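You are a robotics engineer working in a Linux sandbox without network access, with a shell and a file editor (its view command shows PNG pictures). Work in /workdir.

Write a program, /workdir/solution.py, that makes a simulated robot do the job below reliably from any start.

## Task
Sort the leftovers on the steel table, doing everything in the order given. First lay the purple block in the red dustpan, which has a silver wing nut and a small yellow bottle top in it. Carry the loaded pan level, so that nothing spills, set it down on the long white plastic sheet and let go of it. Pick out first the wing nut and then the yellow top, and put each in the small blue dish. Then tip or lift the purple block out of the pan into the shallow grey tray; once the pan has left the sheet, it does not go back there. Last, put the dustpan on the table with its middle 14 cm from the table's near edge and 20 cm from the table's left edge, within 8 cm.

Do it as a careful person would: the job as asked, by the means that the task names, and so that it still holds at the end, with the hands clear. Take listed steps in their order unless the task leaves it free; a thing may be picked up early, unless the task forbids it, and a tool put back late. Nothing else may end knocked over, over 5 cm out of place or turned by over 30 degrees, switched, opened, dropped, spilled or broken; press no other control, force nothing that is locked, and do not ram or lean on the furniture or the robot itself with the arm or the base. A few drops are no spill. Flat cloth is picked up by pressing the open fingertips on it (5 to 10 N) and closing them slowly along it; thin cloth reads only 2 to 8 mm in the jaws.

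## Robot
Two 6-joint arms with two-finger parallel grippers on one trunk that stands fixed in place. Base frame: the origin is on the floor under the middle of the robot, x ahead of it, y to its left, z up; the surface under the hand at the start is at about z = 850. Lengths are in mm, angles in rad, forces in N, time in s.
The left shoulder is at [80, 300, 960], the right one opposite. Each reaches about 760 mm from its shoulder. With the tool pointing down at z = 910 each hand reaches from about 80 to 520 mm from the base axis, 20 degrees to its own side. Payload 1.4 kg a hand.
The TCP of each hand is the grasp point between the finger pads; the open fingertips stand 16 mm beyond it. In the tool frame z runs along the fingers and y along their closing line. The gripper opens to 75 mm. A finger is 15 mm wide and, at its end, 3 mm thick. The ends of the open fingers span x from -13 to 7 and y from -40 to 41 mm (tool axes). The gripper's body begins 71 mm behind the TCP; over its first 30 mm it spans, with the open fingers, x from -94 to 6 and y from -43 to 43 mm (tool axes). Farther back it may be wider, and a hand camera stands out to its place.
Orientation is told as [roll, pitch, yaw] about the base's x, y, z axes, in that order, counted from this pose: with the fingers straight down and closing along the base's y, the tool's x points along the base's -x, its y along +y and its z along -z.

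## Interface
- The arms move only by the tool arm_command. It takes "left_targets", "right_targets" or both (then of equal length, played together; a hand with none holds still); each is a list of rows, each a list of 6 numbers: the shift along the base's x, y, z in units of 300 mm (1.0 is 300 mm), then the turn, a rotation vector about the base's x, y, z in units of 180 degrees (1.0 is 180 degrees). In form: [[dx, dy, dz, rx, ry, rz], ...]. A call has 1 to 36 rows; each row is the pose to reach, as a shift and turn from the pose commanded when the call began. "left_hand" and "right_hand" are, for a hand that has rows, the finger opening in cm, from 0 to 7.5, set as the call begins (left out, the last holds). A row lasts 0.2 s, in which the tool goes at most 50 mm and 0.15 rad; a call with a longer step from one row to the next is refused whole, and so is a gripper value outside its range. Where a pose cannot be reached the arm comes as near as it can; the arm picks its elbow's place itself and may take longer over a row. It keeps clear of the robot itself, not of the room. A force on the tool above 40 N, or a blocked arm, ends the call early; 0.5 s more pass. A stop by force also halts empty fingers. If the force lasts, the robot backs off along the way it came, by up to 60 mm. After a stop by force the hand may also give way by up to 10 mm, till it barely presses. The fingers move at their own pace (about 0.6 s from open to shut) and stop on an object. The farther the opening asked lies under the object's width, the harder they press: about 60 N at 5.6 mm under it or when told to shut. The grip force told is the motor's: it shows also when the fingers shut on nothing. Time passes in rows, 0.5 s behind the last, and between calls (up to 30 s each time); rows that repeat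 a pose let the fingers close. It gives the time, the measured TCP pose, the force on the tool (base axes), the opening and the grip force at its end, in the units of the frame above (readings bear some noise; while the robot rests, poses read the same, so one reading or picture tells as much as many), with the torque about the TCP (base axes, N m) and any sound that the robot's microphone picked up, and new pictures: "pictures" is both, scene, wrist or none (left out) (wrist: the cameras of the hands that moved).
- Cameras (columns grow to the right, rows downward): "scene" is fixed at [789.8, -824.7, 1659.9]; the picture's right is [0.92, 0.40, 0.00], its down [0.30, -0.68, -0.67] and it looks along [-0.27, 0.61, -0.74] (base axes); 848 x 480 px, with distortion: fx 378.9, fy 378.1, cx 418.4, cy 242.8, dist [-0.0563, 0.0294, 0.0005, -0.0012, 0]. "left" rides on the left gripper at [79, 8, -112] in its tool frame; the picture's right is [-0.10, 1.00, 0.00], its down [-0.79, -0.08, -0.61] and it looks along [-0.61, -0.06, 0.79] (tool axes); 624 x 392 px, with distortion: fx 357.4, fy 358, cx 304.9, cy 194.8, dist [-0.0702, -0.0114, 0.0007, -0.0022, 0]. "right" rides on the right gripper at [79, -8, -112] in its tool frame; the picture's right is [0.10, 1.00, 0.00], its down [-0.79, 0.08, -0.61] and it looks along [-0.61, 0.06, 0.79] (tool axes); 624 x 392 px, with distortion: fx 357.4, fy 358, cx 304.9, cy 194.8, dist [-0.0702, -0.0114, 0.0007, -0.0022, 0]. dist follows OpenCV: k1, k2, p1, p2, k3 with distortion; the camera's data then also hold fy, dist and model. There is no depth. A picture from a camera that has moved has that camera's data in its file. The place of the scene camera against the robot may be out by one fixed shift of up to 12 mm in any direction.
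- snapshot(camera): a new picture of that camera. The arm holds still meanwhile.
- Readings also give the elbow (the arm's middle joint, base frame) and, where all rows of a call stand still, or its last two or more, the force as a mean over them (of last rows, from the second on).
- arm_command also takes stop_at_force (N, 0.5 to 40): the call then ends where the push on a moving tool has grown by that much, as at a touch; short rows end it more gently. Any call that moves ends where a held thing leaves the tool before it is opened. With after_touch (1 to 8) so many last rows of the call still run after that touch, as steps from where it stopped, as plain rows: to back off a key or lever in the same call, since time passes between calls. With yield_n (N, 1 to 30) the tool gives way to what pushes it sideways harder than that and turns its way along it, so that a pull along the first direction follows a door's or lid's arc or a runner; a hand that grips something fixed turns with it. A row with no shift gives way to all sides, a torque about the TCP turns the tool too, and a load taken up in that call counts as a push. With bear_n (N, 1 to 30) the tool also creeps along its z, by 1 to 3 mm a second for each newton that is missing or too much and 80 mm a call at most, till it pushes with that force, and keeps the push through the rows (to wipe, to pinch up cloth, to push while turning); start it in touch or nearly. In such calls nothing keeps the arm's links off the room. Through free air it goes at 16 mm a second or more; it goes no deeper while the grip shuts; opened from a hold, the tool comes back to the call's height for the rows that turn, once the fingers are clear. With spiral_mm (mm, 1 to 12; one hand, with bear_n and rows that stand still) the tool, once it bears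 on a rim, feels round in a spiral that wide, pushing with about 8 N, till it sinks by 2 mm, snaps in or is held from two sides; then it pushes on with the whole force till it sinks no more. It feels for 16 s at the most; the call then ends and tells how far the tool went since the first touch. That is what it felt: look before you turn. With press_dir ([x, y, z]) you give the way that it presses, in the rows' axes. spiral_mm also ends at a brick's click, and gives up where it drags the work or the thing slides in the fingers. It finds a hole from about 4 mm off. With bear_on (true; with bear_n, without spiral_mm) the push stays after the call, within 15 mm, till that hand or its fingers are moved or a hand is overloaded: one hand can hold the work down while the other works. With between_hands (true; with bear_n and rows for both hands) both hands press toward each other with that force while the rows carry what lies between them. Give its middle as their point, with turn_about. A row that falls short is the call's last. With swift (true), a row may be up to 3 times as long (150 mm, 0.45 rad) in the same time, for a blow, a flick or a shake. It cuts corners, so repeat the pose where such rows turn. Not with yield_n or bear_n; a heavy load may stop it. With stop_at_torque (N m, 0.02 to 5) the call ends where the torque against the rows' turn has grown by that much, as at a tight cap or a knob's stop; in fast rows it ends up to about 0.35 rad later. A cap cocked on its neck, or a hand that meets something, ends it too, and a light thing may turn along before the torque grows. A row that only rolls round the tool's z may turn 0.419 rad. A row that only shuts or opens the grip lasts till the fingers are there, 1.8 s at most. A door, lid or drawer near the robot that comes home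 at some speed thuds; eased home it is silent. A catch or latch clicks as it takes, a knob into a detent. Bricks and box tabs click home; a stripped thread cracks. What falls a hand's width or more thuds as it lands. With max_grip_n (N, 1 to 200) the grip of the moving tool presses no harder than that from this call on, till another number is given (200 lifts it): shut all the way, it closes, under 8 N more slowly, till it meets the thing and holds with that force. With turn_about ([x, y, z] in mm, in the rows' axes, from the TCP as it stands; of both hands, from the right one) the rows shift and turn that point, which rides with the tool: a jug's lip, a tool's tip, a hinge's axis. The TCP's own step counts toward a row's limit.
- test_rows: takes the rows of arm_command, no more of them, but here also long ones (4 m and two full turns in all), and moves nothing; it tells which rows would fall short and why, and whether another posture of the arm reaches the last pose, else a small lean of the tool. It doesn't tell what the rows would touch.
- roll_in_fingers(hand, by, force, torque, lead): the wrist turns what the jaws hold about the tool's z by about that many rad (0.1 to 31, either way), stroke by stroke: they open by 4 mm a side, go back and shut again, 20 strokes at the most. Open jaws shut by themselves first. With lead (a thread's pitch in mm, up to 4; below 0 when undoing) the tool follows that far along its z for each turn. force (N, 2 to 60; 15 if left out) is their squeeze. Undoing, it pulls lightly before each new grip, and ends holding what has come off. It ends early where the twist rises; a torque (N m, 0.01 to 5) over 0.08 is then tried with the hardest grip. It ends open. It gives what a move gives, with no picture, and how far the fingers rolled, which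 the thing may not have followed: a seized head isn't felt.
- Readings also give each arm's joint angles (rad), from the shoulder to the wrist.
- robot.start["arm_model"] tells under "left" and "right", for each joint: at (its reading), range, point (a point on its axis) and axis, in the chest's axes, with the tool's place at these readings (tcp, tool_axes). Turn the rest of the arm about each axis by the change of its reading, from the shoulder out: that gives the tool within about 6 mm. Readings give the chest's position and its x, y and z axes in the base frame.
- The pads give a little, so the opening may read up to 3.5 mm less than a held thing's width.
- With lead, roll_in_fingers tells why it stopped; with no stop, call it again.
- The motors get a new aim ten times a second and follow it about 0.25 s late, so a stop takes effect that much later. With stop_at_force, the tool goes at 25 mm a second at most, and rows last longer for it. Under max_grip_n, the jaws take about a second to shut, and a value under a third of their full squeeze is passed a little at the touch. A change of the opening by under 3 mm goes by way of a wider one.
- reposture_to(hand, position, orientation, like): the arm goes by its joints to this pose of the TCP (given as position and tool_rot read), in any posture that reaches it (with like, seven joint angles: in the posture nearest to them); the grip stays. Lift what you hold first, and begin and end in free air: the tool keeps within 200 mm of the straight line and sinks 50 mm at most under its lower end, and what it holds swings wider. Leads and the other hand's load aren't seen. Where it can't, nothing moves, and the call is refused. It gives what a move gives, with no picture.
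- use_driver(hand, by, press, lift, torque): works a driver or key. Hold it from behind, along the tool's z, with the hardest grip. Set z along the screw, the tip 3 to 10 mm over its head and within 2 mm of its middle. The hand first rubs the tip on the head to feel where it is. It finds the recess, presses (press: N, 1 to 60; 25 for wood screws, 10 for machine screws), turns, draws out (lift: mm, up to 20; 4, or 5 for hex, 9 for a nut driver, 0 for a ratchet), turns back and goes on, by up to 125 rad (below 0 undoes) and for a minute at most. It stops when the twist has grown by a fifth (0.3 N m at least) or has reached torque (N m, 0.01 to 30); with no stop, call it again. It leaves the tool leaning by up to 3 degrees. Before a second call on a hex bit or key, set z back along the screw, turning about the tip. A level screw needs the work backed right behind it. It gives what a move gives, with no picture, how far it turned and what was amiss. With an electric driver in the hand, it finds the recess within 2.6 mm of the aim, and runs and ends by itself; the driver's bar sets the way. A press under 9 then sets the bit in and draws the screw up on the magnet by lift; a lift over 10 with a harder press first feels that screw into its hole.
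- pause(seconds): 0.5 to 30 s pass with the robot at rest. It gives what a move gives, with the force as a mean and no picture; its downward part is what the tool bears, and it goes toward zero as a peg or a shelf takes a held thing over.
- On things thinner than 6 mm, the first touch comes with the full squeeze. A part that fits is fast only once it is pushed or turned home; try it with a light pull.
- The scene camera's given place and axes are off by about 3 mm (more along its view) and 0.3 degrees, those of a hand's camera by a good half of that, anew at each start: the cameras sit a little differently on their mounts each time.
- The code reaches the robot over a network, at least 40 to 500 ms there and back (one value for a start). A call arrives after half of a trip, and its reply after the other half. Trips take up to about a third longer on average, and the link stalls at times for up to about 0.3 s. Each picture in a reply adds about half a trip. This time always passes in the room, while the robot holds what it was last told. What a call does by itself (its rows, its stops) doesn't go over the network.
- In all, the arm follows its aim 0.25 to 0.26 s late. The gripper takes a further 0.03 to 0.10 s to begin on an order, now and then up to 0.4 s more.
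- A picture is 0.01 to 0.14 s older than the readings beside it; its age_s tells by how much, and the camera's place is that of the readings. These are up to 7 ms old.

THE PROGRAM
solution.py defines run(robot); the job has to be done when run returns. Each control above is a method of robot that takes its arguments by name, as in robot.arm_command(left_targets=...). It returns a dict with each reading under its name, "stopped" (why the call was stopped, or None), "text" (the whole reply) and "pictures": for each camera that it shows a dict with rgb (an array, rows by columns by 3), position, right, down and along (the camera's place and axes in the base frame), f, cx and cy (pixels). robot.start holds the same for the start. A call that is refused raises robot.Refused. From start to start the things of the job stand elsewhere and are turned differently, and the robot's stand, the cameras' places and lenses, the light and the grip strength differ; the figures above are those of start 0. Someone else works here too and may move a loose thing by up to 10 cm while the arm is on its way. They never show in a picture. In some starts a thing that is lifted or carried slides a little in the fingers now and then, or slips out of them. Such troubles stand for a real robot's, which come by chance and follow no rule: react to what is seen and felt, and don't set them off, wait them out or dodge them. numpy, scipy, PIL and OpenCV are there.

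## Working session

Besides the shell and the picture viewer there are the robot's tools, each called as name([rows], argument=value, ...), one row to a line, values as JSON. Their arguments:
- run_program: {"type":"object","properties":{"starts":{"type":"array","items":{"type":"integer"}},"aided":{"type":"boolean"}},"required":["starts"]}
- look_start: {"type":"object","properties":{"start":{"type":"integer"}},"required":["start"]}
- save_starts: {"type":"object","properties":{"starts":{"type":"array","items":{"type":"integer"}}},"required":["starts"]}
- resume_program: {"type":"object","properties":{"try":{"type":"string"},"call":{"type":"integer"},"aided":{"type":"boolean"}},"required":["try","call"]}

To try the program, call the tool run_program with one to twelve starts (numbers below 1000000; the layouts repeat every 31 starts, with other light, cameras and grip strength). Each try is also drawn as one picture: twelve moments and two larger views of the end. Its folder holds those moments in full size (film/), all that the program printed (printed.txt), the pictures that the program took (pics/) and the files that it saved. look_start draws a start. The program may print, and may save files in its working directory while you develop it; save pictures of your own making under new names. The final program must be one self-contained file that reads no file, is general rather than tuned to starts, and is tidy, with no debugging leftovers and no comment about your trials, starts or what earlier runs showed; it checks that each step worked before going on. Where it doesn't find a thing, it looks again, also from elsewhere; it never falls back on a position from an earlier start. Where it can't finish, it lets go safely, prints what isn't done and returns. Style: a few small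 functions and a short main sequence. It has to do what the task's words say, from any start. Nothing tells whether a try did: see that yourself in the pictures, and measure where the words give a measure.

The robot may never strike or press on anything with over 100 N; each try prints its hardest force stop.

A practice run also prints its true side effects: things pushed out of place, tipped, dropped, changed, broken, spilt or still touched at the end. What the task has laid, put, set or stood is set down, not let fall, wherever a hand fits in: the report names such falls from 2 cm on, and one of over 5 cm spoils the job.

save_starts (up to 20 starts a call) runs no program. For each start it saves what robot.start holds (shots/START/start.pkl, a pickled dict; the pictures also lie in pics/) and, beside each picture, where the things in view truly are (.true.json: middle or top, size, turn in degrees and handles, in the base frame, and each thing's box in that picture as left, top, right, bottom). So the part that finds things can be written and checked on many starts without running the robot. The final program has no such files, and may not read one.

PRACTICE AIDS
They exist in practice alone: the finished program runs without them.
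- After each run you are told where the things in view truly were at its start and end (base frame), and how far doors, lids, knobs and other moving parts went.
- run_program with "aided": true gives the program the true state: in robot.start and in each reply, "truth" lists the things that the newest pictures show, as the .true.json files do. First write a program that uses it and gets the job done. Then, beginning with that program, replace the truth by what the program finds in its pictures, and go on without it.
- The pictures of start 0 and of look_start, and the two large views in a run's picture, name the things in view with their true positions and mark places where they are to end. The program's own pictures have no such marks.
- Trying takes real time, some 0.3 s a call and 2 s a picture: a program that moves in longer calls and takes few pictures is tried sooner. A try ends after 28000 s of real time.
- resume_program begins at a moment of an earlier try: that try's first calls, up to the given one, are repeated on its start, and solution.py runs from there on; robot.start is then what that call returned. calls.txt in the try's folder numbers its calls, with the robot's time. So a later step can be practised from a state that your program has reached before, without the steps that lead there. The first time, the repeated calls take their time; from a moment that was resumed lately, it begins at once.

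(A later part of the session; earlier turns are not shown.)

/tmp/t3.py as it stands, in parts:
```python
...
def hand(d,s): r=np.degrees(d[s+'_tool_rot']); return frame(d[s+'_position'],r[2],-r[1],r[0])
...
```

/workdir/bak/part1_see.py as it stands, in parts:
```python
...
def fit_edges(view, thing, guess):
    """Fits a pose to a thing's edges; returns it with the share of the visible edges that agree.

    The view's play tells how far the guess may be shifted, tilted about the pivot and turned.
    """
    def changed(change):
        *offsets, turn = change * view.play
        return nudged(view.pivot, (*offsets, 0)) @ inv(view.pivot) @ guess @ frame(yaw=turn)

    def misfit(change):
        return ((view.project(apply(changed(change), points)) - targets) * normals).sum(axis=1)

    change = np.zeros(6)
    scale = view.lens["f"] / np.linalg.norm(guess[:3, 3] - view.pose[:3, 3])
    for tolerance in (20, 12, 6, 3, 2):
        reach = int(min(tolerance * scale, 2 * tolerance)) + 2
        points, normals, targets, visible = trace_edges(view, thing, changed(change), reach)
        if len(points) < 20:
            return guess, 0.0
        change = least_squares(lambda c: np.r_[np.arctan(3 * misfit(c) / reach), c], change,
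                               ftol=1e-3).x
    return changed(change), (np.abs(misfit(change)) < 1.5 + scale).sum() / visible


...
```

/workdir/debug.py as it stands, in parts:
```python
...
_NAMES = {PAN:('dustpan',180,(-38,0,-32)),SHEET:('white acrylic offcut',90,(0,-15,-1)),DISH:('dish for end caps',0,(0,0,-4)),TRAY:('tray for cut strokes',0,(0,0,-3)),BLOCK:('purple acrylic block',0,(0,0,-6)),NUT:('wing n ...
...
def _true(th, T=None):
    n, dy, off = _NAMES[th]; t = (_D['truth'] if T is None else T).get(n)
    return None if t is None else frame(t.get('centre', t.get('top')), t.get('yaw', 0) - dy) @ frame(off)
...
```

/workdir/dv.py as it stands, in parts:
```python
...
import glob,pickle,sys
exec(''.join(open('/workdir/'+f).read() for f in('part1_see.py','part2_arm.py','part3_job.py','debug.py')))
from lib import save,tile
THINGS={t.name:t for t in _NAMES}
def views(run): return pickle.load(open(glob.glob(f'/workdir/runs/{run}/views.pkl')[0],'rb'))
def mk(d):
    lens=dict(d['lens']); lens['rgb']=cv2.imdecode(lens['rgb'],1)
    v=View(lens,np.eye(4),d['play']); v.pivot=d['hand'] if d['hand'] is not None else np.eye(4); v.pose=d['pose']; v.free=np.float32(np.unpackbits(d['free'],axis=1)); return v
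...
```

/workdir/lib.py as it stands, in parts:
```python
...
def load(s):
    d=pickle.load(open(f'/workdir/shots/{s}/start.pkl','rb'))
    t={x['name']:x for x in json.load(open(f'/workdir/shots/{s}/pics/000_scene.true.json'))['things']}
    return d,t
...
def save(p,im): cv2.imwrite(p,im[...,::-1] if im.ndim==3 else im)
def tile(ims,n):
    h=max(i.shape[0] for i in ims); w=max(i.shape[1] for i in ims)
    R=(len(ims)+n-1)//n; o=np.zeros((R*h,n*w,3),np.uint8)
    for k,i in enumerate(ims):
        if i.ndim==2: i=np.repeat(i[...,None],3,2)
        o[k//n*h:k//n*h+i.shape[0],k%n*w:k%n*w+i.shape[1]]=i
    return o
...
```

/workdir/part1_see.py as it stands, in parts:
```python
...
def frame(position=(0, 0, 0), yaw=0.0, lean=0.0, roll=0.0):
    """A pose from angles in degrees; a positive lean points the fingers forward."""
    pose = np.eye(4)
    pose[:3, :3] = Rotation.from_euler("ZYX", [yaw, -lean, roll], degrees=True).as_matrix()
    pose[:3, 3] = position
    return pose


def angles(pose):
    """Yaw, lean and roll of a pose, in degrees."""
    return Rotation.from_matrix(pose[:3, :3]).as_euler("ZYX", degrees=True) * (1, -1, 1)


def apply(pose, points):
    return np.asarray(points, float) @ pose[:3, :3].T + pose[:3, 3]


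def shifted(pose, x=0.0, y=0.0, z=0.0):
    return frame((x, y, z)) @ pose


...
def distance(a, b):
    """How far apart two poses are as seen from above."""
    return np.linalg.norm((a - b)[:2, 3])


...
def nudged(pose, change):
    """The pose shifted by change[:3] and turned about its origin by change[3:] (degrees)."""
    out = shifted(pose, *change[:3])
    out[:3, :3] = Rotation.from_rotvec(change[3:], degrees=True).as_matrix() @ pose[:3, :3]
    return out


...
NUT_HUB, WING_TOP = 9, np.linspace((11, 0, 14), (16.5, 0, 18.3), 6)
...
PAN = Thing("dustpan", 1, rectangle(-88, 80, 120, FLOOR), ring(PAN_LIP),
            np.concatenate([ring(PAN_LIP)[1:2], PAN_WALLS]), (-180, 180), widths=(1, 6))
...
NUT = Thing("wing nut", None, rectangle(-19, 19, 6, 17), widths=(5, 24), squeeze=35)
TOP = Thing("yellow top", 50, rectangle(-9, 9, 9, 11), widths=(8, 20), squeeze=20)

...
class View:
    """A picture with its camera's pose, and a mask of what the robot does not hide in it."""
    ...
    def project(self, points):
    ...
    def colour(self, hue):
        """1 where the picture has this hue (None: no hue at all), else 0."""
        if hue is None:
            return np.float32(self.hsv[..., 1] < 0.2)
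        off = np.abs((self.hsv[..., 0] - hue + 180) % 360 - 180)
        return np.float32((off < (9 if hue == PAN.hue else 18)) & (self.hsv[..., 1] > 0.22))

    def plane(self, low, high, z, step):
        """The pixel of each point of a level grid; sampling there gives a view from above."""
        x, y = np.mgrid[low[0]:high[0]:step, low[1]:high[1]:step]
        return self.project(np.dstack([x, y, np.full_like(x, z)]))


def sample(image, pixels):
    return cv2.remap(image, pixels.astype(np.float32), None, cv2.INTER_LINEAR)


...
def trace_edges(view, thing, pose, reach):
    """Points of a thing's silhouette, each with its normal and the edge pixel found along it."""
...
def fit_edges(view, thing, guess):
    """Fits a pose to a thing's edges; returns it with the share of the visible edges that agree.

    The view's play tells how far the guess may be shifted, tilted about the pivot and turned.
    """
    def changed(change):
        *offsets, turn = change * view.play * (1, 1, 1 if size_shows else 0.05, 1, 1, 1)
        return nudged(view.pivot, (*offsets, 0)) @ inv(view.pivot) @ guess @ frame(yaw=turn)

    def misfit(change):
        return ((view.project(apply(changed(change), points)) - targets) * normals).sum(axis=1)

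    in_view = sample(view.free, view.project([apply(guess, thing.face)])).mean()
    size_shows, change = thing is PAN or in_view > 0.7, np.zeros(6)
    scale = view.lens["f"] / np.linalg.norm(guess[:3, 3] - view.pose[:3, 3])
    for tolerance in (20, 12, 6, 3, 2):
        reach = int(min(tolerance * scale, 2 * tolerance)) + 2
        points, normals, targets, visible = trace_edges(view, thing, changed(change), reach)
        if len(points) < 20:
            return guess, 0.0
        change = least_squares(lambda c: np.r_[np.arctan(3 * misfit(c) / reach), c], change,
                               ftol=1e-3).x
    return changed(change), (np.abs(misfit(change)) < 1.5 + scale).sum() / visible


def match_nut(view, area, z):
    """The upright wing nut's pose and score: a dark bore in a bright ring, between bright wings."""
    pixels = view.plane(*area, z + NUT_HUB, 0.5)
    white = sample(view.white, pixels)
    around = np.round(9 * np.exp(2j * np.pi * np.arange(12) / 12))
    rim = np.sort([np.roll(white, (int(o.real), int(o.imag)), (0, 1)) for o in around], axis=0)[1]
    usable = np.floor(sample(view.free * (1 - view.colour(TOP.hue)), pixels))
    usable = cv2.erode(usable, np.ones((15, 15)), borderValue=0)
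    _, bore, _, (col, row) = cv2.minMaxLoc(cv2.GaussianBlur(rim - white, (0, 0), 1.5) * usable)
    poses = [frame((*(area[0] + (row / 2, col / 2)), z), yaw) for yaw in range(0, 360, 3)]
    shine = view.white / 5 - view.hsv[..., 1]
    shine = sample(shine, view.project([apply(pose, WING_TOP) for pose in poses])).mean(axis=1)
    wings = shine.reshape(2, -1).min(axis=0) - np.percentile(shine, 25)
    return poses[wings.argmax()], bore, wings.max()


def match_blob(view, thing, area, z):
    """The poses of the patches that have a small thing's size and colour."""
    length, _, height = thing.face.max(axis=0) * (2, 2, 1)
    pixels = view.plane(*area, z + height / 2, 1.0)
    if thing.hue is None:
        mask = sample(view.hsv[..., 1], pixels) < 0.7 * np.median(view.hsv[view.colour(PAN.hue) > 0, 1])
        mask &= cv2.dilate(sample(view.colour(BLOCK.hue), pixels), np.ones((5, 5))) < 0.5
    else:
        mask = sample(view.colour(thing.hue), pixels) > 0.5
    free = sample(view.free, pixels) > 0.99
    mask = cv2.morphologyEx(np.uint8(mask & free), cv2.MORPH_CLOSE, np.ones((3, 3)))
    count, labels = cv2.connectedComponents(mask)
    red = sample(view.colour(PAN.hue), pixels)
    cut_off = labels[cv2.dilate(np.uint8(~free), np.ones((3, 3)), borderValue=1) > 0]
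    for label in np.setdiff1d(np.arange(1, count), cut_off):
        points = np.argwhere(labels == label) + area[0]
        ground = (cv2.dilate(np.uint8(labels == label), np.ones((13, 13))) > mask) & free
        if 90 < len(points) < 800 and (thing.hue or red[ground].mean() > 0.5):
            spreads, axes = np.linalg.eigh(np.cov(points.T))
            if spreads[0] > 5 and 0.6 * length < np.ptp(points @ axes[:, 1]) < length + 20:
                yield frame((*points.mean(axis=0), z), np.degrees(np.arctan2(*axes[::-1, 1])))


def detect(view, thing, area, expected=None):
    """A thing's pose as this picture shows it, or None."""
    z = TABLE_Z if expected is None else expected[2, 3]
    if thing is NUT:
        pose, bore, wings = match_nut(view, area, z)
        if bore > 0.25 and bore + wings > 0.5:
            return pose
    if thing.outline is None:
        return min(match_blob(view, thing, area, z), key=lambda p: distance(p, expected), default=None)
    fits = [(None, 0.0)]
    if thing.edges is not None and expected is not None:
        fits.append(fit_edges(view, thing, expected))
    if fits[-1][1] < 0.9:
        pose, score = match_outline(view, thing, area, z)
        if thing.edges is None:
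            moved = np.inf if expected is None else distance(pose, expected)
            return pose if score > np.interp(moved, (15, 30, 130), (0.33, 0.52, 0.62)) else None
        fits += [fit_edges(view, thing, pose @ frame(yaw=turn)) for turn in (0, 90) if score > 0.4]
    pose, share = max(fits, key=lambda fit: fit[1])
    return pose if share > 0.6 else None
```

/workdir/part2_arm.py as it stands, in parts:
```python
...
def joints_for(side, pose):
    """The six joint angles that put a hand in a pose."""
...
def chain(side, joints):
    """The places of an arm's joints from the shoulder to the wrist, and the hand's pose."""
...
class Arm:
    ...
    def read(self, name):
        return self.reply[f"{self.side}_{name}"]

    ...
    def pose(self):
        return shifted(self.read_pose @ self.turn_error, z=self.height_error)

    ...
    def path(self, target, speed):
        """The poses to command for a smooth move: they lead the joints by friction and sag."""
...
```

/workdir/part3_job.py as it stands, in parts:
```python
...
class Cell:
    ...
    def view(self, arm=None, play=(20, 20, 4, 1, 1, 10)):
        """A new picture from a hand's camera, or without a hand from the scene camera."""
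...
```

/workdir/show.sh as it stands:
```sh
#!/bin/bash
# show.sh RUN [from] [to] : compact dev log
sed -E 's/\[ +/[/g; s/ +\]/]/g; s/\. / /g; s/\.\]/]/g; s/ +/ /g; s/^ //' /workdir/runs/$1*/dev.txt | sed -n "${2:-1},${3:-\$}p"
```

```bash
cd /workdir && ./show.sh 016_start11 | cut -c1-110 | sed -n '1,/MOVE_PAN/p' | grep -E "nut|CALIB|dustpan|top" | head -n 24;  python3 dv.py 016_start6 12 13 016_start11 3 12
```

```text
see v0 s dustpan [595 103 850][0 0 0] err [-15 2.7 0 0.1] m1.16 f0.74 f0.16
see v1 r dustpan [607 116 853][3 0 1] err [-2.7 16.5 3.2 3.4] f0.96
CALIB right [-2.5 -0.5 -2.1] [0 0 0]
see v2 l dustpan [602 101 837][3 -4 -2] err [-7.9 0.9 -13.3 2.8] f0.96
CALIB left [-4.2 2.9 1.8] [0 0 0]
see v3 l dustpan [612 100 846][0 0 0] err [1.9 -0.2 -3.7 0.1] f0.96
see v3 l ing nut [612 39 854][87 0 0] err [1.9 -1.2 0 -3]
see v3 l low top [612 159 854][168 0 0] err [2.5 -1 0 77.9]
TRANSFER purple block dustpan
PICK purple block dustpan
DELIVER dustpan
see v10 l dustpan [612 102 844][1 0 1] err [2.3 1.7 -5.5 0.8] f0.95
see v10 l ing nut [587 111 854][70 0 0] err [-23.2 71.4 0 -20.1]
see v10 l low top [612 162 854][-165 0 0] err [1.9 2.5 0 -74.7]
see v11 l dustpan [610 104 851][0 0 1] err [0.3 3.9 1.2 0.2] f0.95
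see v11 l ing nut None err None
see v11 l low top [612 164 854][-148 0 0] err [1.7 4.5 0 -57.5]
TRUE wing nut [617 39 863 90 1] 853.0
see v12 l dustpan [594 112 848][0 -1 1] err [-16.3 11.7 -1.6 0] f0.93
```

View /tmp/a.png

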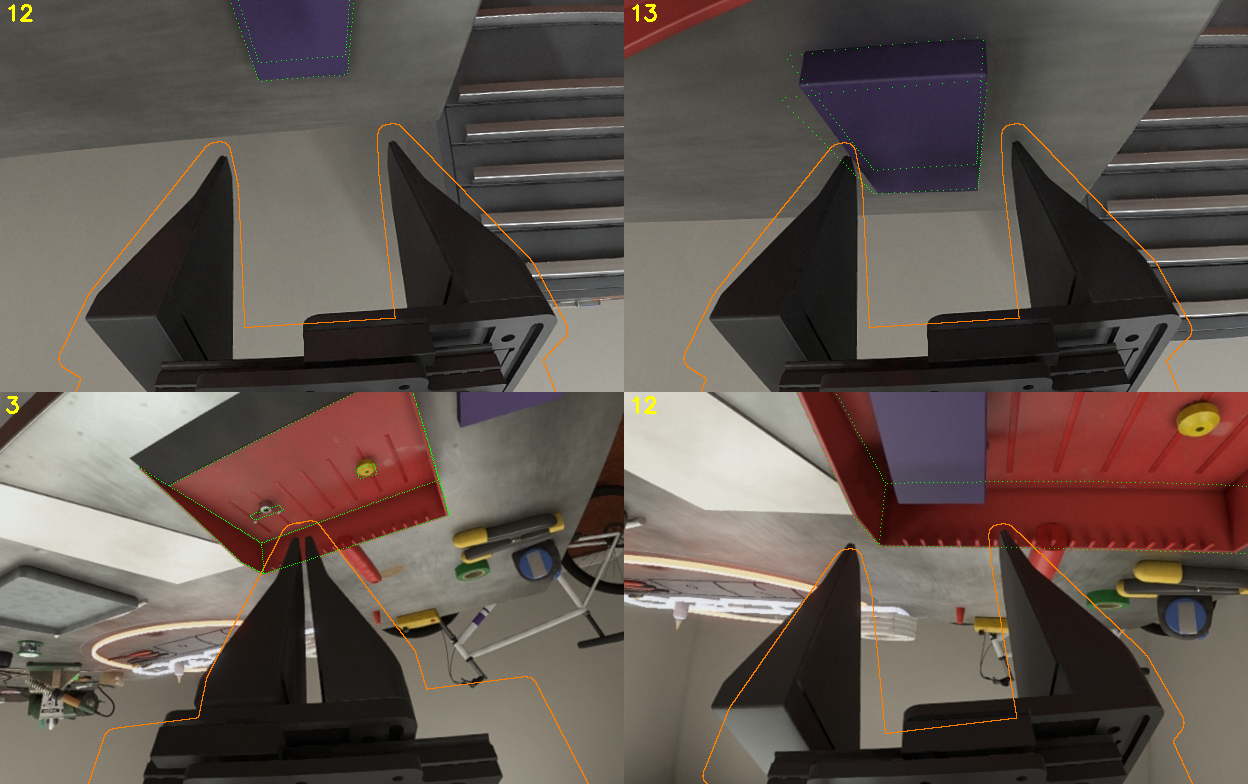

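```bash
cd /workdir && cat > /tmp/e1.py <<'E'
import sys; sys.path.insert(0,'/workdir')
from dv import *; from dv import _true
for run in sys.argv[1:]:
  print(run)
  for i,d in enumerate(views(run)):
    if d['cam']=='scene': continue
    v=mk(d); raw=View(v.lens,np.eye(4),0).pose; hand=raw@inv(d['pose'])@d['hand']   # read pose
    corr=d['pose']@inv(raw)
    for n,_,p in d['det']:
        th=THINGS[n]
        if p is None or th.edges is None: continue
        if th is not PAN and sample(v.free, v.project([apply(p, th.face)])).mean()<.7: continue
        v.play=(30,30,30,10,10,20)
        for k in range(2): p,sh=fit_edges(v,th,p)
        if sh<.93: continue
        T=_true(th,d['truth'])
        if T is None: continue
        if T[:2,0]@p[:2,0]<0: T=T@frame(yaw=180)
        th_=T@inv(p)@d['hand']  # true hand
        E=inv(hand)@th_
        print(' ',i,d['cam'][0],n[-4:],hand[:3,3].astype(int),angles(hand).round().astype(int),'tool rot',Rotation.from_matrix(E[:3,:3]).as_rotvec(degrees=True).round(1),'dpos',(th_-hand)[:3,3].round().astype(int)); break
E
python3 /tmp/e1.py 016_start6 014_start6 016_start8 | sed -E 's/\[ +/[/g; s/ +/ /g'
```

```text
016_start6
 1 r tpan [429 -22 1030] [37 34 0] tool rot [0. -2.2 -0.2] dpos [-6 3 5]
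 2 l tpan [434 170 1028] [-19 30 0] tool rot [-0.8 -4.5 -2.3] dpos [-9 -3 7]
 3 l tpan [434 170 1028] [-19 30 0] tool rot [-0.8 -4.5 -2.3] dpos [-9 -3 7]
 10 l lock [485 314 867] [89 36 -1] tool rot [-3. 1.7 0.2] dpos [-2 -8 2]
 13 l lock [484 308 867] [87 35 -1] tool rot [-3.3 1.7 0.4] dpos [-2 -8 2]
 16 l lock [484 307 867] [86 35 -1] tool rot [-4.3 1.5 0.7] dpos [-2 -7 1]
 19 l lock [484 305 867] [86 35 -1] tool rot [-4.2 1.5 0.8] dpos [-2 -7 2]
 22 l lock [483 306 867] [86 36 -1] tool rot [-4.1 1.5 0.7] dpos [-2 -7 2]
 25 l lock [484 307 867] [87 36 -1] tool rot [-4.2 1.4 0.7] dpos [-2 -7 1]
014_start6
 1 r tpan [426 -24 1028] [37 34 0] tool rot [0. -2.2 -0.2] dpos [-6 3 4]
 2 l tpan [434 171 1029] [-19 30 0] tool rot [-0.8 -4.6 -2.3] dpos [-9 -3 7]
 3 l tpan [433 171 1029] [-19 30 0] tool rot [-0.8 -4.6 -2.3] dpos [-9 -3 7]
 11 l lock [581 319 867] [96 5 -7] tool rot [-2.1 2.1 -2.1] dpos [-2 -2 10]
 13 l tpan [564 144 902] [88 4 -8] tool rot [-3.8 1.8 -1.6] dpos [-7 -5 5]
 15 l tpan [570 146 929] [87 4 -11] tool rot [-3.6 1.7 -1.6] dpos [-7 -6 6]
 25 l tpan [407 -2 1026] [-39 30 0] tool rot [-0.2 -3.9 -2.2] dpos [-12 -8 6]
 26 r tpan [406 -204 1028] [15 28 0] tool rot [0.6 -2.7 -0.7] dpos [-5 -1 6]
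 31 r dish [424 -394 906] [4 28 0] tool rot [1.3 -1.5 -0.6] dpos [0 -4 9]
 32 r dish [428 -388 930] [3 28 0] tool rot [1.6 -1.6 -0.5] dpos [1 -7 8]
 45 r lock [522 -153 933] [80 18 0] tool rot [3. -1.3 -1.8] dpos [6 2 1]
 46 r lock [518 -151 873] [79 18 0] tool rot [-2.2 -5.8 -0.4] dpos [-2 -9 5]
016_start8
 1 r tpan [398 10 1029] [43 33 0] tool rot [-0.9 4.7 -1.2] dpos [1 -14 -11]
 2 l tpan [383 207 1029] [-16 30 0] tool rot [-0.4 1.3 -0.7] dpos [-5 4 -4]
 3 l tpan [383 207 1029] [-16 30 0] tool rot [-0.4 1.3 -0.7] dpos [-5 3 -4]
 8 l lock [550 349 869] [26 22 0] tool rot [-0.1 2. -0.5] dpos [-3 -3 -1]
 9 l tpan [531 150 908] [0 21 0] tool rot [-0.2 1.6 -1. ] dpos [-2 5 -3]
 10 l tpan [528 147 940] [1 21 0] tool rot [-0.3 1.8 -0.8] dpos [-2 5 -3]
 12 l tpan [528 266 936] [1 31 0] tool rot [-0.6 0.9 -0.9] dpos [-5 0 -5]
 13 l tpan [533 271 874] [1 32 0] tool rot [-0.4 0.2 -0.8] dpos [0 -1 -6]
 20 l tpan [396 5 1028] [-40 31 0] tool rot [0.2 2.1 -0.8] dpos [-1 7 -5]
 21 r tpan [353 -183 1035] [23 35 0] tool rot [-0.4 3.4 -1.4] dpos [-4 -9 -11]
 22 r lock [547 -160 938] [97 30 -5] tool rot [-0.6 -9.6 -4.2] dpos [-3 -39 -12]
 24 r dish [385 -407 906] [85 25 -2] tool rot [3.4 -2.5 -3.3] dpos [5 3 1]
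 30 r dish [409 -418 937] [43 31 -1] tool rot [5.6 1.1 -3.4] dpos [4 2 -4]
 33 r lock [486 -88 882] [-1 25 1] tool rot [-1.4 3.2 -0.1] dpos [-4 -12 -6]
 41 l tpan [486 3 890] [1 31 0] tool rot [0.6 1.6 -1.8] dpos [1 9 -5]
 47 l tpan [313 285 1038] [-2 32 0] tool rot [-1. 1.2 -0.9] dpos [-5 1 -4]
```

```bash
cd /workdir && cat > /tmp/e2.py <<'E'
import sys; sys.path.insert(0,'/workdir')
from dv import *; from dv import _true
import os
D={}
for f in sorted(glob.glob('/workdir/runs/01[2346]*/views.pkl')):
  run=f.split('/')[-2]; s=int(run.split('start')[1])
  for i,d in enumerate(views(run)):
    if d['cam']=='scene': continue
    v=mk(d); raw=View(v.lens,np.eye(4),0).pose; hand=raw@inv(d['pose'])@d['hand']; obs=[]
    for n,p in {n:p for n,_,p in d['det']}.items():
        th=THINGS[n]; T=_true(th,d['truth'])
        if p is None or th.edges is None or T is None or d['truth'][sys.modules['dv']._NAMES[th][0]].get('tilt',0)>1: continue
        if th is not PAN and sample(v.free, v.project([apply(p, th.face)])).mean()<.7: continue
        v.play=(30,30,30,10,10,20)
        for k in range(2): p,sh=fit_edges(v,th,p)
        if sh<.9: continue
        if T[:2,0]@p[:2,0]<0: T=T@frame(yaw=180)
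        P,N,U,_=trace_edges(v,th,p,4); ok=np.abs(((v.project(apply(p,P))-U)*N).sum(1))<2; k=max(1,ok.sum()//40)
        obs.append((apply(T,P[ok][::k]),N[ok][::k],U[ok][::k]))
    if obs: D.setdefault((s,d['cam']),[]).append(dict(hand=hand,cam=inv(hand)@raw,lens={k:x for k,x in v.lens.items() if k!='rgb'},obs=[np.vstack(x) for x in zip(*obs)],id=(run,i)))
pickle.dump(D,open('/tmp/obs.pkl','wb')); print({k:len(v) for k,v in D.items()})
E
python3 /tmp/e2.py
cat > /tmp/e3.py <<'E'
import sys; sys.path.insert(0,'/workdir')
from dv import *
D=pickle.load(open('/tmp/obs.pkl','rb'))
class V(View):
    def __init__(s,lens,pose): s.lens=lens; s.pose=pose
def res(o,hand,m):
    P,N,U=o['obs']; return ((V(o['lens'],hand@nudged(o['cam'],m)).project(P)-U)*N).sum(1)
def model(k,side,o,x):
    h=o['hand']; q=o['q']
    if k==0: return shifted(h@nudged(np.eye(4),np.r_[0,0,0,x[3:6]*3]),*x[:3]*8)
    if k==1: p=chain(side,q+np.r_[0,0,0,x[3:6]*.05])[1]; p[:3,3]=h[:3,3]+x[:3]*8; return p
    if k==2: return chain(side,q+x[:6]*.05)[1]
    if k==3: return chain(side,q+x[:6]*.05+x[6:12]*.03*(q-[0,.8,1.2,.5,0,0]))[1]
for (s,side),O in D.items():
    if len(O)<7: continue
    for o in O: o['q']=joints_for(side,o['hand'])
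    out=[]
    for k in range(4):
        n=12 if k==3 else 6; M=np.array([1.5,1.5,1.5,.2,.2,.2])
        x=least_squares(lambda x:np.r_[np.concatenate([res(o,model(k,side,o,x[6:]),x[:6]*M) for o in O])/8,x],np.zeros(6+n),loss='soft_l1',max_nfev=12).x
        E=np.array([least_squares(lambda c:np.r_[res(o,nudged(model(k,side,o,x[6:]),c),x[:6]*M)/4,c/[8,8,8,2,2,2]],np.zeros(6),max_nfev=6).x for o in O])
        out.append(f"{np.sqrt((E[:,:2]**2).sum(1).mean()):.1f}/{np.sqrt((E[:,2]**2).mean()):.1f}/{np.sqrt((E[:,3:]**2).sum(1).mean()):.1f}")
    print(s,side[0],len(O),*out,(np.degrees(x[6:12]*.05)).round(1),(x[12:]*3).round().astype(int),flush=True)
E
python3 /tmp/e3.py | sed -E 's/\[ +/[/g; s/ +/ /g'
```

```text
{(5, 'left'): 8, (5, 'right'): 2, (2, 'right'): 6, (2, 'left'): 8, (3, 'right'): 6, (3, 'left'): 7, (6, 'right'): 9, (6, 'left'): 15, (7, 'right'): 8, (7, 'left'): 11, (8, 'right'): 14, (8, 'left'): 20, (9, 'right'): 13, (9, 'left'): 24, (10, 'right'): 6, (10, 'left'): 11, (11, 'right'): 4, (11, 'left'): 11, (12, 'right'): 9, (12, 'left'): 9}
5 l 8 3.0/3.9/1.2 2.9/3.9/1.2 2.0/3.7/1.0 2.2/3.7/1.2 [0.5 -1.8 2. -1.7 -1.2 -0.6] [1 -1 -1 -2 2 -2]
2 l 8 2.3/1.4/0.9 2.4/1.3/0.8 2.0/1.3/0.9 2.3/0.7/0.5 [0.1 1.5 -1.5 1.6 0. 0.7] [-2 -2 -1 1 1 0]
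3 l 7 1.7/0.9/0.7 1.7/0.9/0.6 2.6/1.5/0.6 1.6/0.8/0.5 [0.2 -2.8 4.9 -4.1 -0.4 1.2] [0 3 -1 1 0 0]
6 r 9 4.9/2.1/1.9 4.2/1.9/1.4 5.0/1.7/1.5 3.6/1.0/1.1 [-2. -1.6 1.5 -0.9 2.4 1.5] [2 1 -2 -2 5 -2]
6 l 15 4.7/2.9/3.5 3.5/1.9/0.9 5.0/2.0/2.4 2.9/1.8/1.1 [0.6 -4.1 4.9 -6. -1.7 -3.1] [2 -1 -4 3 -2 1]
7 r 8 6.5/2.9/2.3 7.2/2.2/2.6 6.9/1.9/2.5 7.1/2.1/2.7 [1.4 -0.2 -0.1 0.2 -2.3 0.3] [-2 1 0 -1 -5 1]
7 l 11 2.1/1.5/0.6 2.1/1.3/0.5 2.4/1.0/0.6 2.0/0.9/0.4 [0.7 -0.8 1.3 -1.4 -1.5 -1.8] [0 0 -1 0 0 -1]
8 r 14 13.3/5.1/4.3 13.3/4.2/3.5 10.7/5.1/3.3 9.2/4.7/3.3 [-0.1 3.7 -6. 7.5 0.3 0.1] [-4 -1 0 -3 -2 1]
8 l 20 3.4/2.0/1.0 3.3/1.9/0.9 3.5/2.6/1.4 3.0/2.0/1.0 [0.1 1.3 -1.7 2. -0.5 -1. ] [-2 -2 -1 0 0 -2]
9 r 13 6.6/4.6/2.1 6.5/3.9/2.3 6.5/2.7/2.3 5.9/2.9/2.4 [0.6 -1.7 1.8 -1. -2.6 -3.8] [1 2 -1 -2 -2 -2]
9 l 24 3.9/2.8/1.6 3.7/2.8/0.9 5.0/2.9/1.9 3.0/3.0/1.2 [0.2 -4.6 5. -4.7 -0. -0.3] [4 2 -3 -2 0 -1]
10 l 11 3.3/1.8/0.8 2.6/1.4/0.8 2.8/0.8/0.7 2.0/1.2/0.7 [0.8 -1.9 2.9 -2.8 -1.4 4.4] [1 2 -1 1 0 0]
11 l 11 2.3/0.8/1.0 2.2/0.6/0.4 2.4/1.1/0.5 2.2/0.6/0.5 [-1.1 -2. 3.1 -2.9 1.7 -3.5] [0 1 0 -2 -1 -1]
12 r 9 7.0/3.7/3.1 6.8/3.5/2.9 6.4/3.0/2.9 7.5/2.6/3.1 [0. 0.7 -1.3 2.4 -0.5 -2. ] [-2 -1 -1 -1 -2 2]
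12 l 9 3.9/2.1/1.9 4.0/2.2/1.3 2.9/4.4/1.5 2.2/2.7/1.1 [0.2 2.6 -3.6 4.8 0.1 -1.2] [-2 -1 -1 2 -3 -3]
```

```bash
cd /workdir && cat > nut_data.py <<'E'
"""collects nut candidates (true, false) over logged views -> /tmp/nut.pkl ; shows the worst false ones"""
from dv import *; from dv import _true
out=[]
for f in sorted(glob.glob('/workdir/runs/*/views.pkl')):
  run=f.split('/')[-2]
  if run<sys.argv[1] or run[:3]=='015': continue
  for i,d in enumerate(views(run)):
    T=_true(NUT,d['truth']); 
    if T is None or (T[2,3]>866) or not (any(n in('wing nut','dustpan','yellow top') for n,_,_ in d['det'])): continue
    v=mk(d); v.pose=d.get('poses',[v.pose])[-1]; area=T[:2,3]+[[-130],[130]]; z=T[2,3]
    for k in range(2):
        p,*sc=match_nut(v,area,z); u=v.project(apply(p,(0,0,9))); rng=np.linalg.norm(p[:3,3]-v.pose[:3,3])
        e=np.linalg.norm(u-v.project(apply(T,(0,0,9))))*rng/358; w=int(30*358/rng)+1
        crop=cv2.resize(cv2.getRectSubPix(v.lens['rgb'],(2*w,2*w),tuple(map(float,np.clip(u,0,900)))),(100,100),interpolation=cv2.INTER_CUBIC)
        good=e<22 and k==0
        out.append(dict(run=run,i=i,cam=d['cam'],good=good,sc=sc,rng=rng,crop=crop,dish=d['truth']['wing nut']['centre'][0]<_true(PAN,d['truth'])[0,3]-75,yaw=(angles(p)[0]-angles(T)[0]+90)%180-90))
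        if not good: break
        cv2.circle(v.free,tuple(u.astype(int)),int(24*358/rng),0,-1)
pickle.dump(out,open('/tmp/nut.pkl','wb'))
def sheet(L):
    for o in L: cv2.putText(o['crop'],' '.join(f'{s*100:.0f}' for s in o['sc'])+f" {o['rng']:.0f}",(1,10),0,.38,(0,255,0),1)
    return [o['crop'] for o in L]
G=[o for o in out if o['good'] and not o['dish'] and o['cam']!='scene']; B=[o for o in out if not o['good']]
key=lambda o:o['sc'][0]+o['sc'][1]
save('/tmp/a.png',tile(sheet(sorted(G,key=key)[:36])+sheet(sorted(B,key=key)[::-1][:36]),12))
print(len(G),len(B),np.percentile([o['sc'] for o in G],[5,10,25,50],axis=0).T*100,np.percentile([o['sc'] for o in B],[50,90,97,100],axis=0).T*100)
E
time python3 nut_data.py 012
```

```text
118 310 [[22.1 33.8 48.3 74.2]
 [15.4 19.4 23.6 29.6]] [[13.5 25.  33.6 74.3]
 [ 6.9 33.3 50.5 76. ]]
real	0m30.669s
user	0m29.319s
sys	0m2.539s
```

View /tmp/a.png

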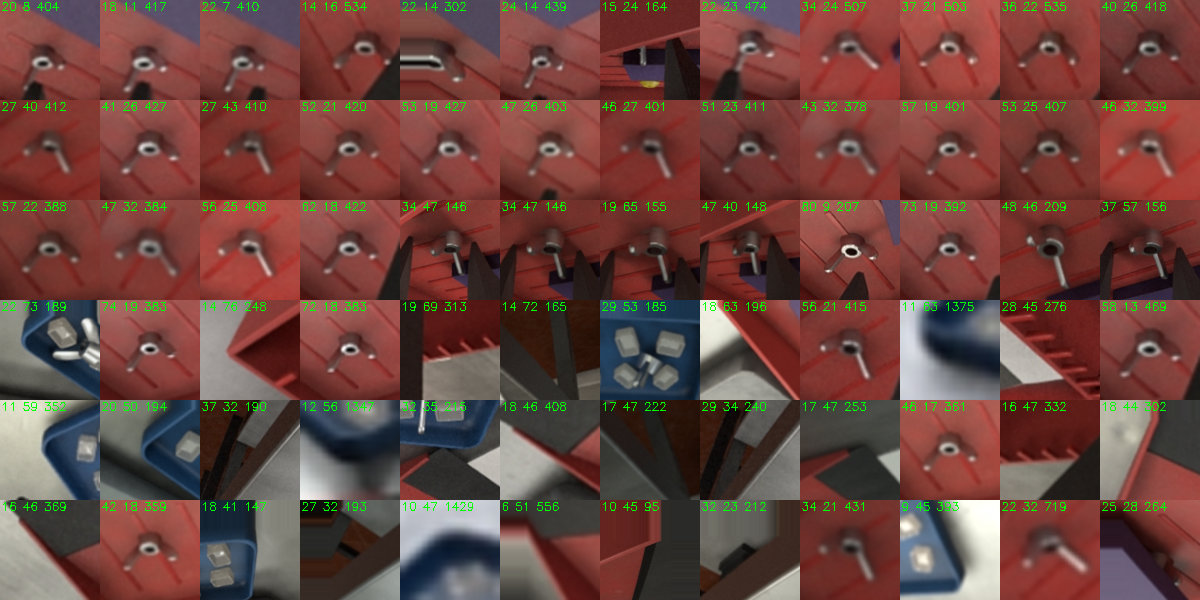

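```bash
cd /workdir && python3 - <<'E'
s=open('nut_data.py').read()
s=s.replace("    if T is None or","    if i<3 or T is None or")
s=s.replace("        good=e<22 and k==0\n","""        good=e<22 and k==0
        c=np.exp(2j*np.pi*np.arange(24)/24); circ=lambda im,r:sample(im,v.project(apply(p,np.c_[r*c.real,r*c.imag,np.full(24,9)])[None]))[0]
        sur=circ(v.white,14); F=[np.median(circ(v.hsv[...,1],4.5)),np.ptp(np.percentile(sur,[20,80])),np.median(circ(v.white,4.5))-np.median(sur),np.percentile(circ(v.white,4.5)-circ(v.white,9),25),np.median(circ(v.white,4.5))]
""").replace("dict(run=run,","dict(F=F,run=run,")
open('nut_data.py','w').write(s)
E
python3 nut_data.py 012; python3 - <<'E'
import pickle,numpy as np
np.set_printoptions(precision=2,suppress=True,linewidth=150)
o=pickle.load(open('/tmp/nut.pkl','rb'))
G=np.array([[*x['sc'],*x['F']] for x in o if x['good'] and not x['dish'] and x['cam']!='scene']); B=np.array([[*x['sc'],*x['F']] for x in o if not x['good'] and x['sc'][0]>.15])
print('bore wings sat spread ring-sur ring-out ringw',len(G),len(B)); print(np.percentile(G,[0,3,10,50,90,97],axis=0)); print(np.percentile(B,[3,10,50,90,97,100],axis=0))
print(B[np.argsort(-B[:,0])[:10]]); print(G[np.argsort(G[:,0]+G[:,5])[:10]])
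E
```

```text
101 271 [[21.7 33.9 51.8 78.5]
 [14.1 19.8 23.8 29.8]] [[13.4 23.8 30.7 39.8]
 [ 6.3 34.7 53.  76. ]]
bore wings sat spread ring-sur ring-out ringw 101 113
[[ 0.14  0.07  0.02  0.1  -0.44 -0.66 -1.97]
 [ 0.19  0.11  0.03  0.13 -0.3  -0.28 -1.61]
 [ 0.34  0.2   0.04  0.16  0.16 -0.16 -1.5 ]
 [ 0.78  0.3   0.08  0.26  0.55  0.37 -0.84]
 [ 1.42  0.68  0.2   0.65  0.82  0.73 -0.53]
 [ 1.52  0.73  0.41  1.32  0.89  0.79 -0.4 ]]
[[ 0.16  0.02  0.04  0.09 -0.75 -0.6  -2.18]
 [ 0.16  0.03  0.12  0.14 -0.42 -0.49 -2.01]
 [ 0.19  0.1   0.54  0.33 -0.05 -0.12 -1.51]
 [ 0.29  0.44  0.69  1.1   0.05 -0.03 -1.22]
 [ 0.34  0.52  0.74  1.41  0.11 -0.01 -1.05]
 [ 0.4   0.73  0.8   1.86  0.35  0.03 -0.99]]
[[ 0.4   0.12  0.73  0.38 -0.23 -0.63 -2.09]
 [ 0.37  0.32  0.2   1.46 -0.04 -0.17 -1.77]
 [ 0.34  0.17  0.03  0.78 -0.47 -0.39 -1.04]
 [ 0.34  0.17  0.19  0.13  0.35  0.03 -0.99]
 [ 0.33  0.02  0.12  0.89  0.   -0.27 -1.58]
 [ 0.32  0.23  0.04  1.69 -0.02 -0.33 -1.68]
 [ 0.32  0.35  0.18  0.5   0.1  -0.02 -1.57]
 [ 0.31  0.12  0.76  0.38 -0.36 -0.6  -2.19]
 [ 0.31  0.15  0.35  1.02 -0.43 -0.45 -1.31]
 [ 0.31  0.02  0.53  0.34 -0.01 -0.07 -1.24]]
[[ 0.19  0.65  0.29  0.24  0.3  -0.66 -1.61]
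 [ 0.15  0.24  0.44  0.65 -0.17 -0.31 -1.97]
 [ 0.18  0.11  0.39  0.12 -0.3  -0.26 -1.37]
 [ 0.2   0.08  0.41  0.11 -0.42 -0.27 -1.53]
 [ 0.22  0.14  0.33  1.31 -0.44 -0.28 -1.57]
 [ 0.22  0.07  0.43  0.1  -0.35 -0.28 -1.5 ]
 [ 0.14  0.16  0.47  0.22 -0.1  -0.15 -1.42]
 [ 0.24  0.14  0.36  0.2  -0.25 -0.17 -1.36]
 [ 0.39  0.57  0.13  0.42  0.22 -0.17 -1.47]
 [ 0.34  0.47  0.11  0.59  0.42 -0.09 -1.42]]
```

```bash
cd /workdir && python3 - <<'E'
s=open('part1_see.py').read()
s=s.replace(' * (1, 1, 1 if size_shows else 0.05, 1, 1, 1)','')
s=s.replace('''    in_view = sample(view.free, view.project([apply(guess, thing.face)])).mean()
    size_shows, change = thing is PAN or in_view > 0.7, np.zeros(6)
''','''    change = np.zeros(6)
''')
a=s.index('def match_nut('); b=s.index('def match_blob(')
s=s[:a]+'''def around(image, radius):
    """For each pixel, twelve values on a circle round it, from the lowest to the highest."""
    offsets = np.round(radius * np.exp(2j * np.pi * np.arange(12) / 12))
    return np.sort([np.roll(image, (int(o.real), int(o.imag)), (0, 1)) for o in offsets], axis=0)


def match_nut(view, area, z):
    """The upright wing nut's pose and score: a dark bore in a bright ring, between bright wings."""
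    pixels = view.plane(*area, z + NUT_HUB, 0.5)
    white = sample(view.white, pixels)
    hub, ground = around(white, 9), around(white, 28)
    scores = cv2.GaussianBlur(hub[1] - white + hub[6] - ground[6], (0, 0), 1.5)
    usable = np.floor(sample(view.free * (1 - view.colour(TOP.hue)), pixels))
    _, score, _, (col, row) = cv2.minMaxLoc(scores * cv2.erode(usable, np.ones((15, 15)), borderValue=0))
    poses = [frame((*(area[0] + (row / 2, col / 2)), z), yaw) for yaw in range(0, 360, 3)]
    shine = view.white / 5 - view.hsv[..., 1]
    wings = sample(shine, view.project([apply(pose, WING_TOP) for pose in poses])).mean(axis=1)
    return poses[wings.reshape(2, -1).min(axis=0).argmax()], score


'''+s[b:]
s=s.replace('''        pose, bore, wings = match_nut(view, area, z)
        if bore > 0.25 and bore + wings > 0.5:
''','''        pose, score = match_nut(view, area, z)
        if score > (0.4 if distance(pose, expected) < 30 else 0.6):
''')
open('part1_see.py','w').write(s)
s=open('nut_data.py').read()
s=s.replace("key=lambda o:o['sc'][0]+o['sc'][1]","key=lambda o:o['sc'][0]").replace('[:36]','[:24]')
open('nut_data.py','w').write(s)
E
python3 nut_data.py 012; cp /tmp/a.png /tmp/b.png; for r in 8 9 12; do ./show.sh 016_start$r | grep "r ue dish" | tail -n +3 | cut -c1-100; done
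```

```text
83 271 [[ 57.9  80.4 109.3 130.6]] [[ 60.4 115.5 154.4 170.1]]
see v24 r ue dish [400 -417 852][-8 0 -2] err [-1.3 -10.6 1.9 -0.6] f0.75 m0.65 f0.77 f0.42
see v25 r ue dish [402 -423 851][-4 1 0] err [0.6 -17 0.8 3] f0.91
see v29 r ue dish [399 -418 844][-3 1 -2] err [-2.5 -12.2 -5.5 4] f0.77 m0.42 f0.77 f0.46
see v30 r ue dish [404 -422 851][-3 0 -1] err [-0.2 -13.7 0.9 3.6] f0.85 m0.51 f0.85 f0.67
see v30 r ue dish [441 -224 842][53 -1 0] err [-4.8 -5.8 -8 -0.9] f0.98
see v31 r ue dish [440 -223 850][53 -1 1] err [-5.8 -5.4 -0.4 -0.6] f1.00
see v38 r ue dish [439 -221 844][53 -2 1] err [-7.4 -2.6 -5.7 -0.7] f0.97
see v39 r ue dish [447 -223 853][53 1 0] err [0.9 -5.5 3 -0.9] f0.75 m0.61 f0.74 f0.54
see v40 r ue dish [453 -217 850][53 1 0] err [4.7 0.6 0.1 -0.7] f1.00
see v26 r ue dish [449 -444 848][72 0 0] err [1.3 -6.8 -2.3 0] f0.92
see v27 r ue dish [449 -444 850][72 0 0] err [0.5 -6.7 0.3 0.2] f1.00
see v32 r ue dish [445 -437 846][72 1 -1] err [-2.9 -0.1 -4 -0.1] f0.90
see v33 r ue dish [445 -435 847][72 2 0] err [-2.6 1.8 -2.7 -0.1] f0.92
see v34 r ue dish [446 -433 850][72 0 0] err [-1.9 4 -0 -0.1] f0.95
```

View /tmp/b.png

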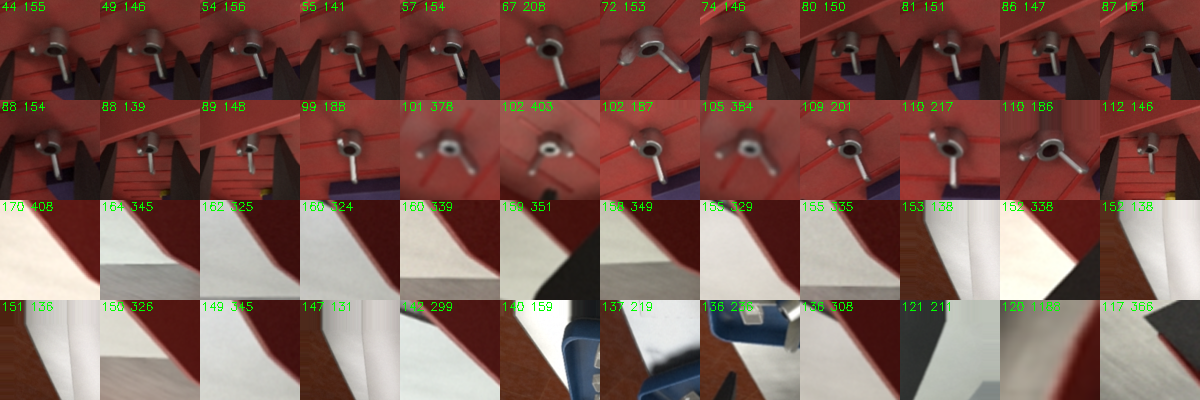

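```bash
cd /workdir && python3 - <<'E'
s=open('part1_see.py').read()
s=s.replace('''    scores = cv2.GaussianBlur(hub[1] - white + hub[6] - ground[6], (0, 0), 1.5)
''','''    scores = cv2.GaussianBlur(hub[1] - white, (0, 0), 1.5)
    scores *= np.clip(1 + 2 * (hub[6] - ground[7]), 0.7, 2)
''').replace("(0.4 if distance(pose, expected) < 30 else 0.6)","(0.3 if distance(pose, expected) < 30 else 0.5)")
open('part1_see.py','w').write(s)
E
python3 nut_data.py 012; cp /tmp/a.png /tmp/b.png; python3 dv.py 016_start8 24 29 016_start9 38 39; python3 -c "
import cv2,numpy as np
a=cv2.imread('/tmp/a.png'); b=cv2.imread('/tmp/b.png'); a=np.vstack([a[:230],a[392:622]]); cv2.imwrite('/tmp/b.png',np.vstack([b,a[:,:1200]]))"
```

```text
103 271 [[ 15.6  35.5  92.9 145.6]] [[11.6 21.  27.6 57.4]]
```

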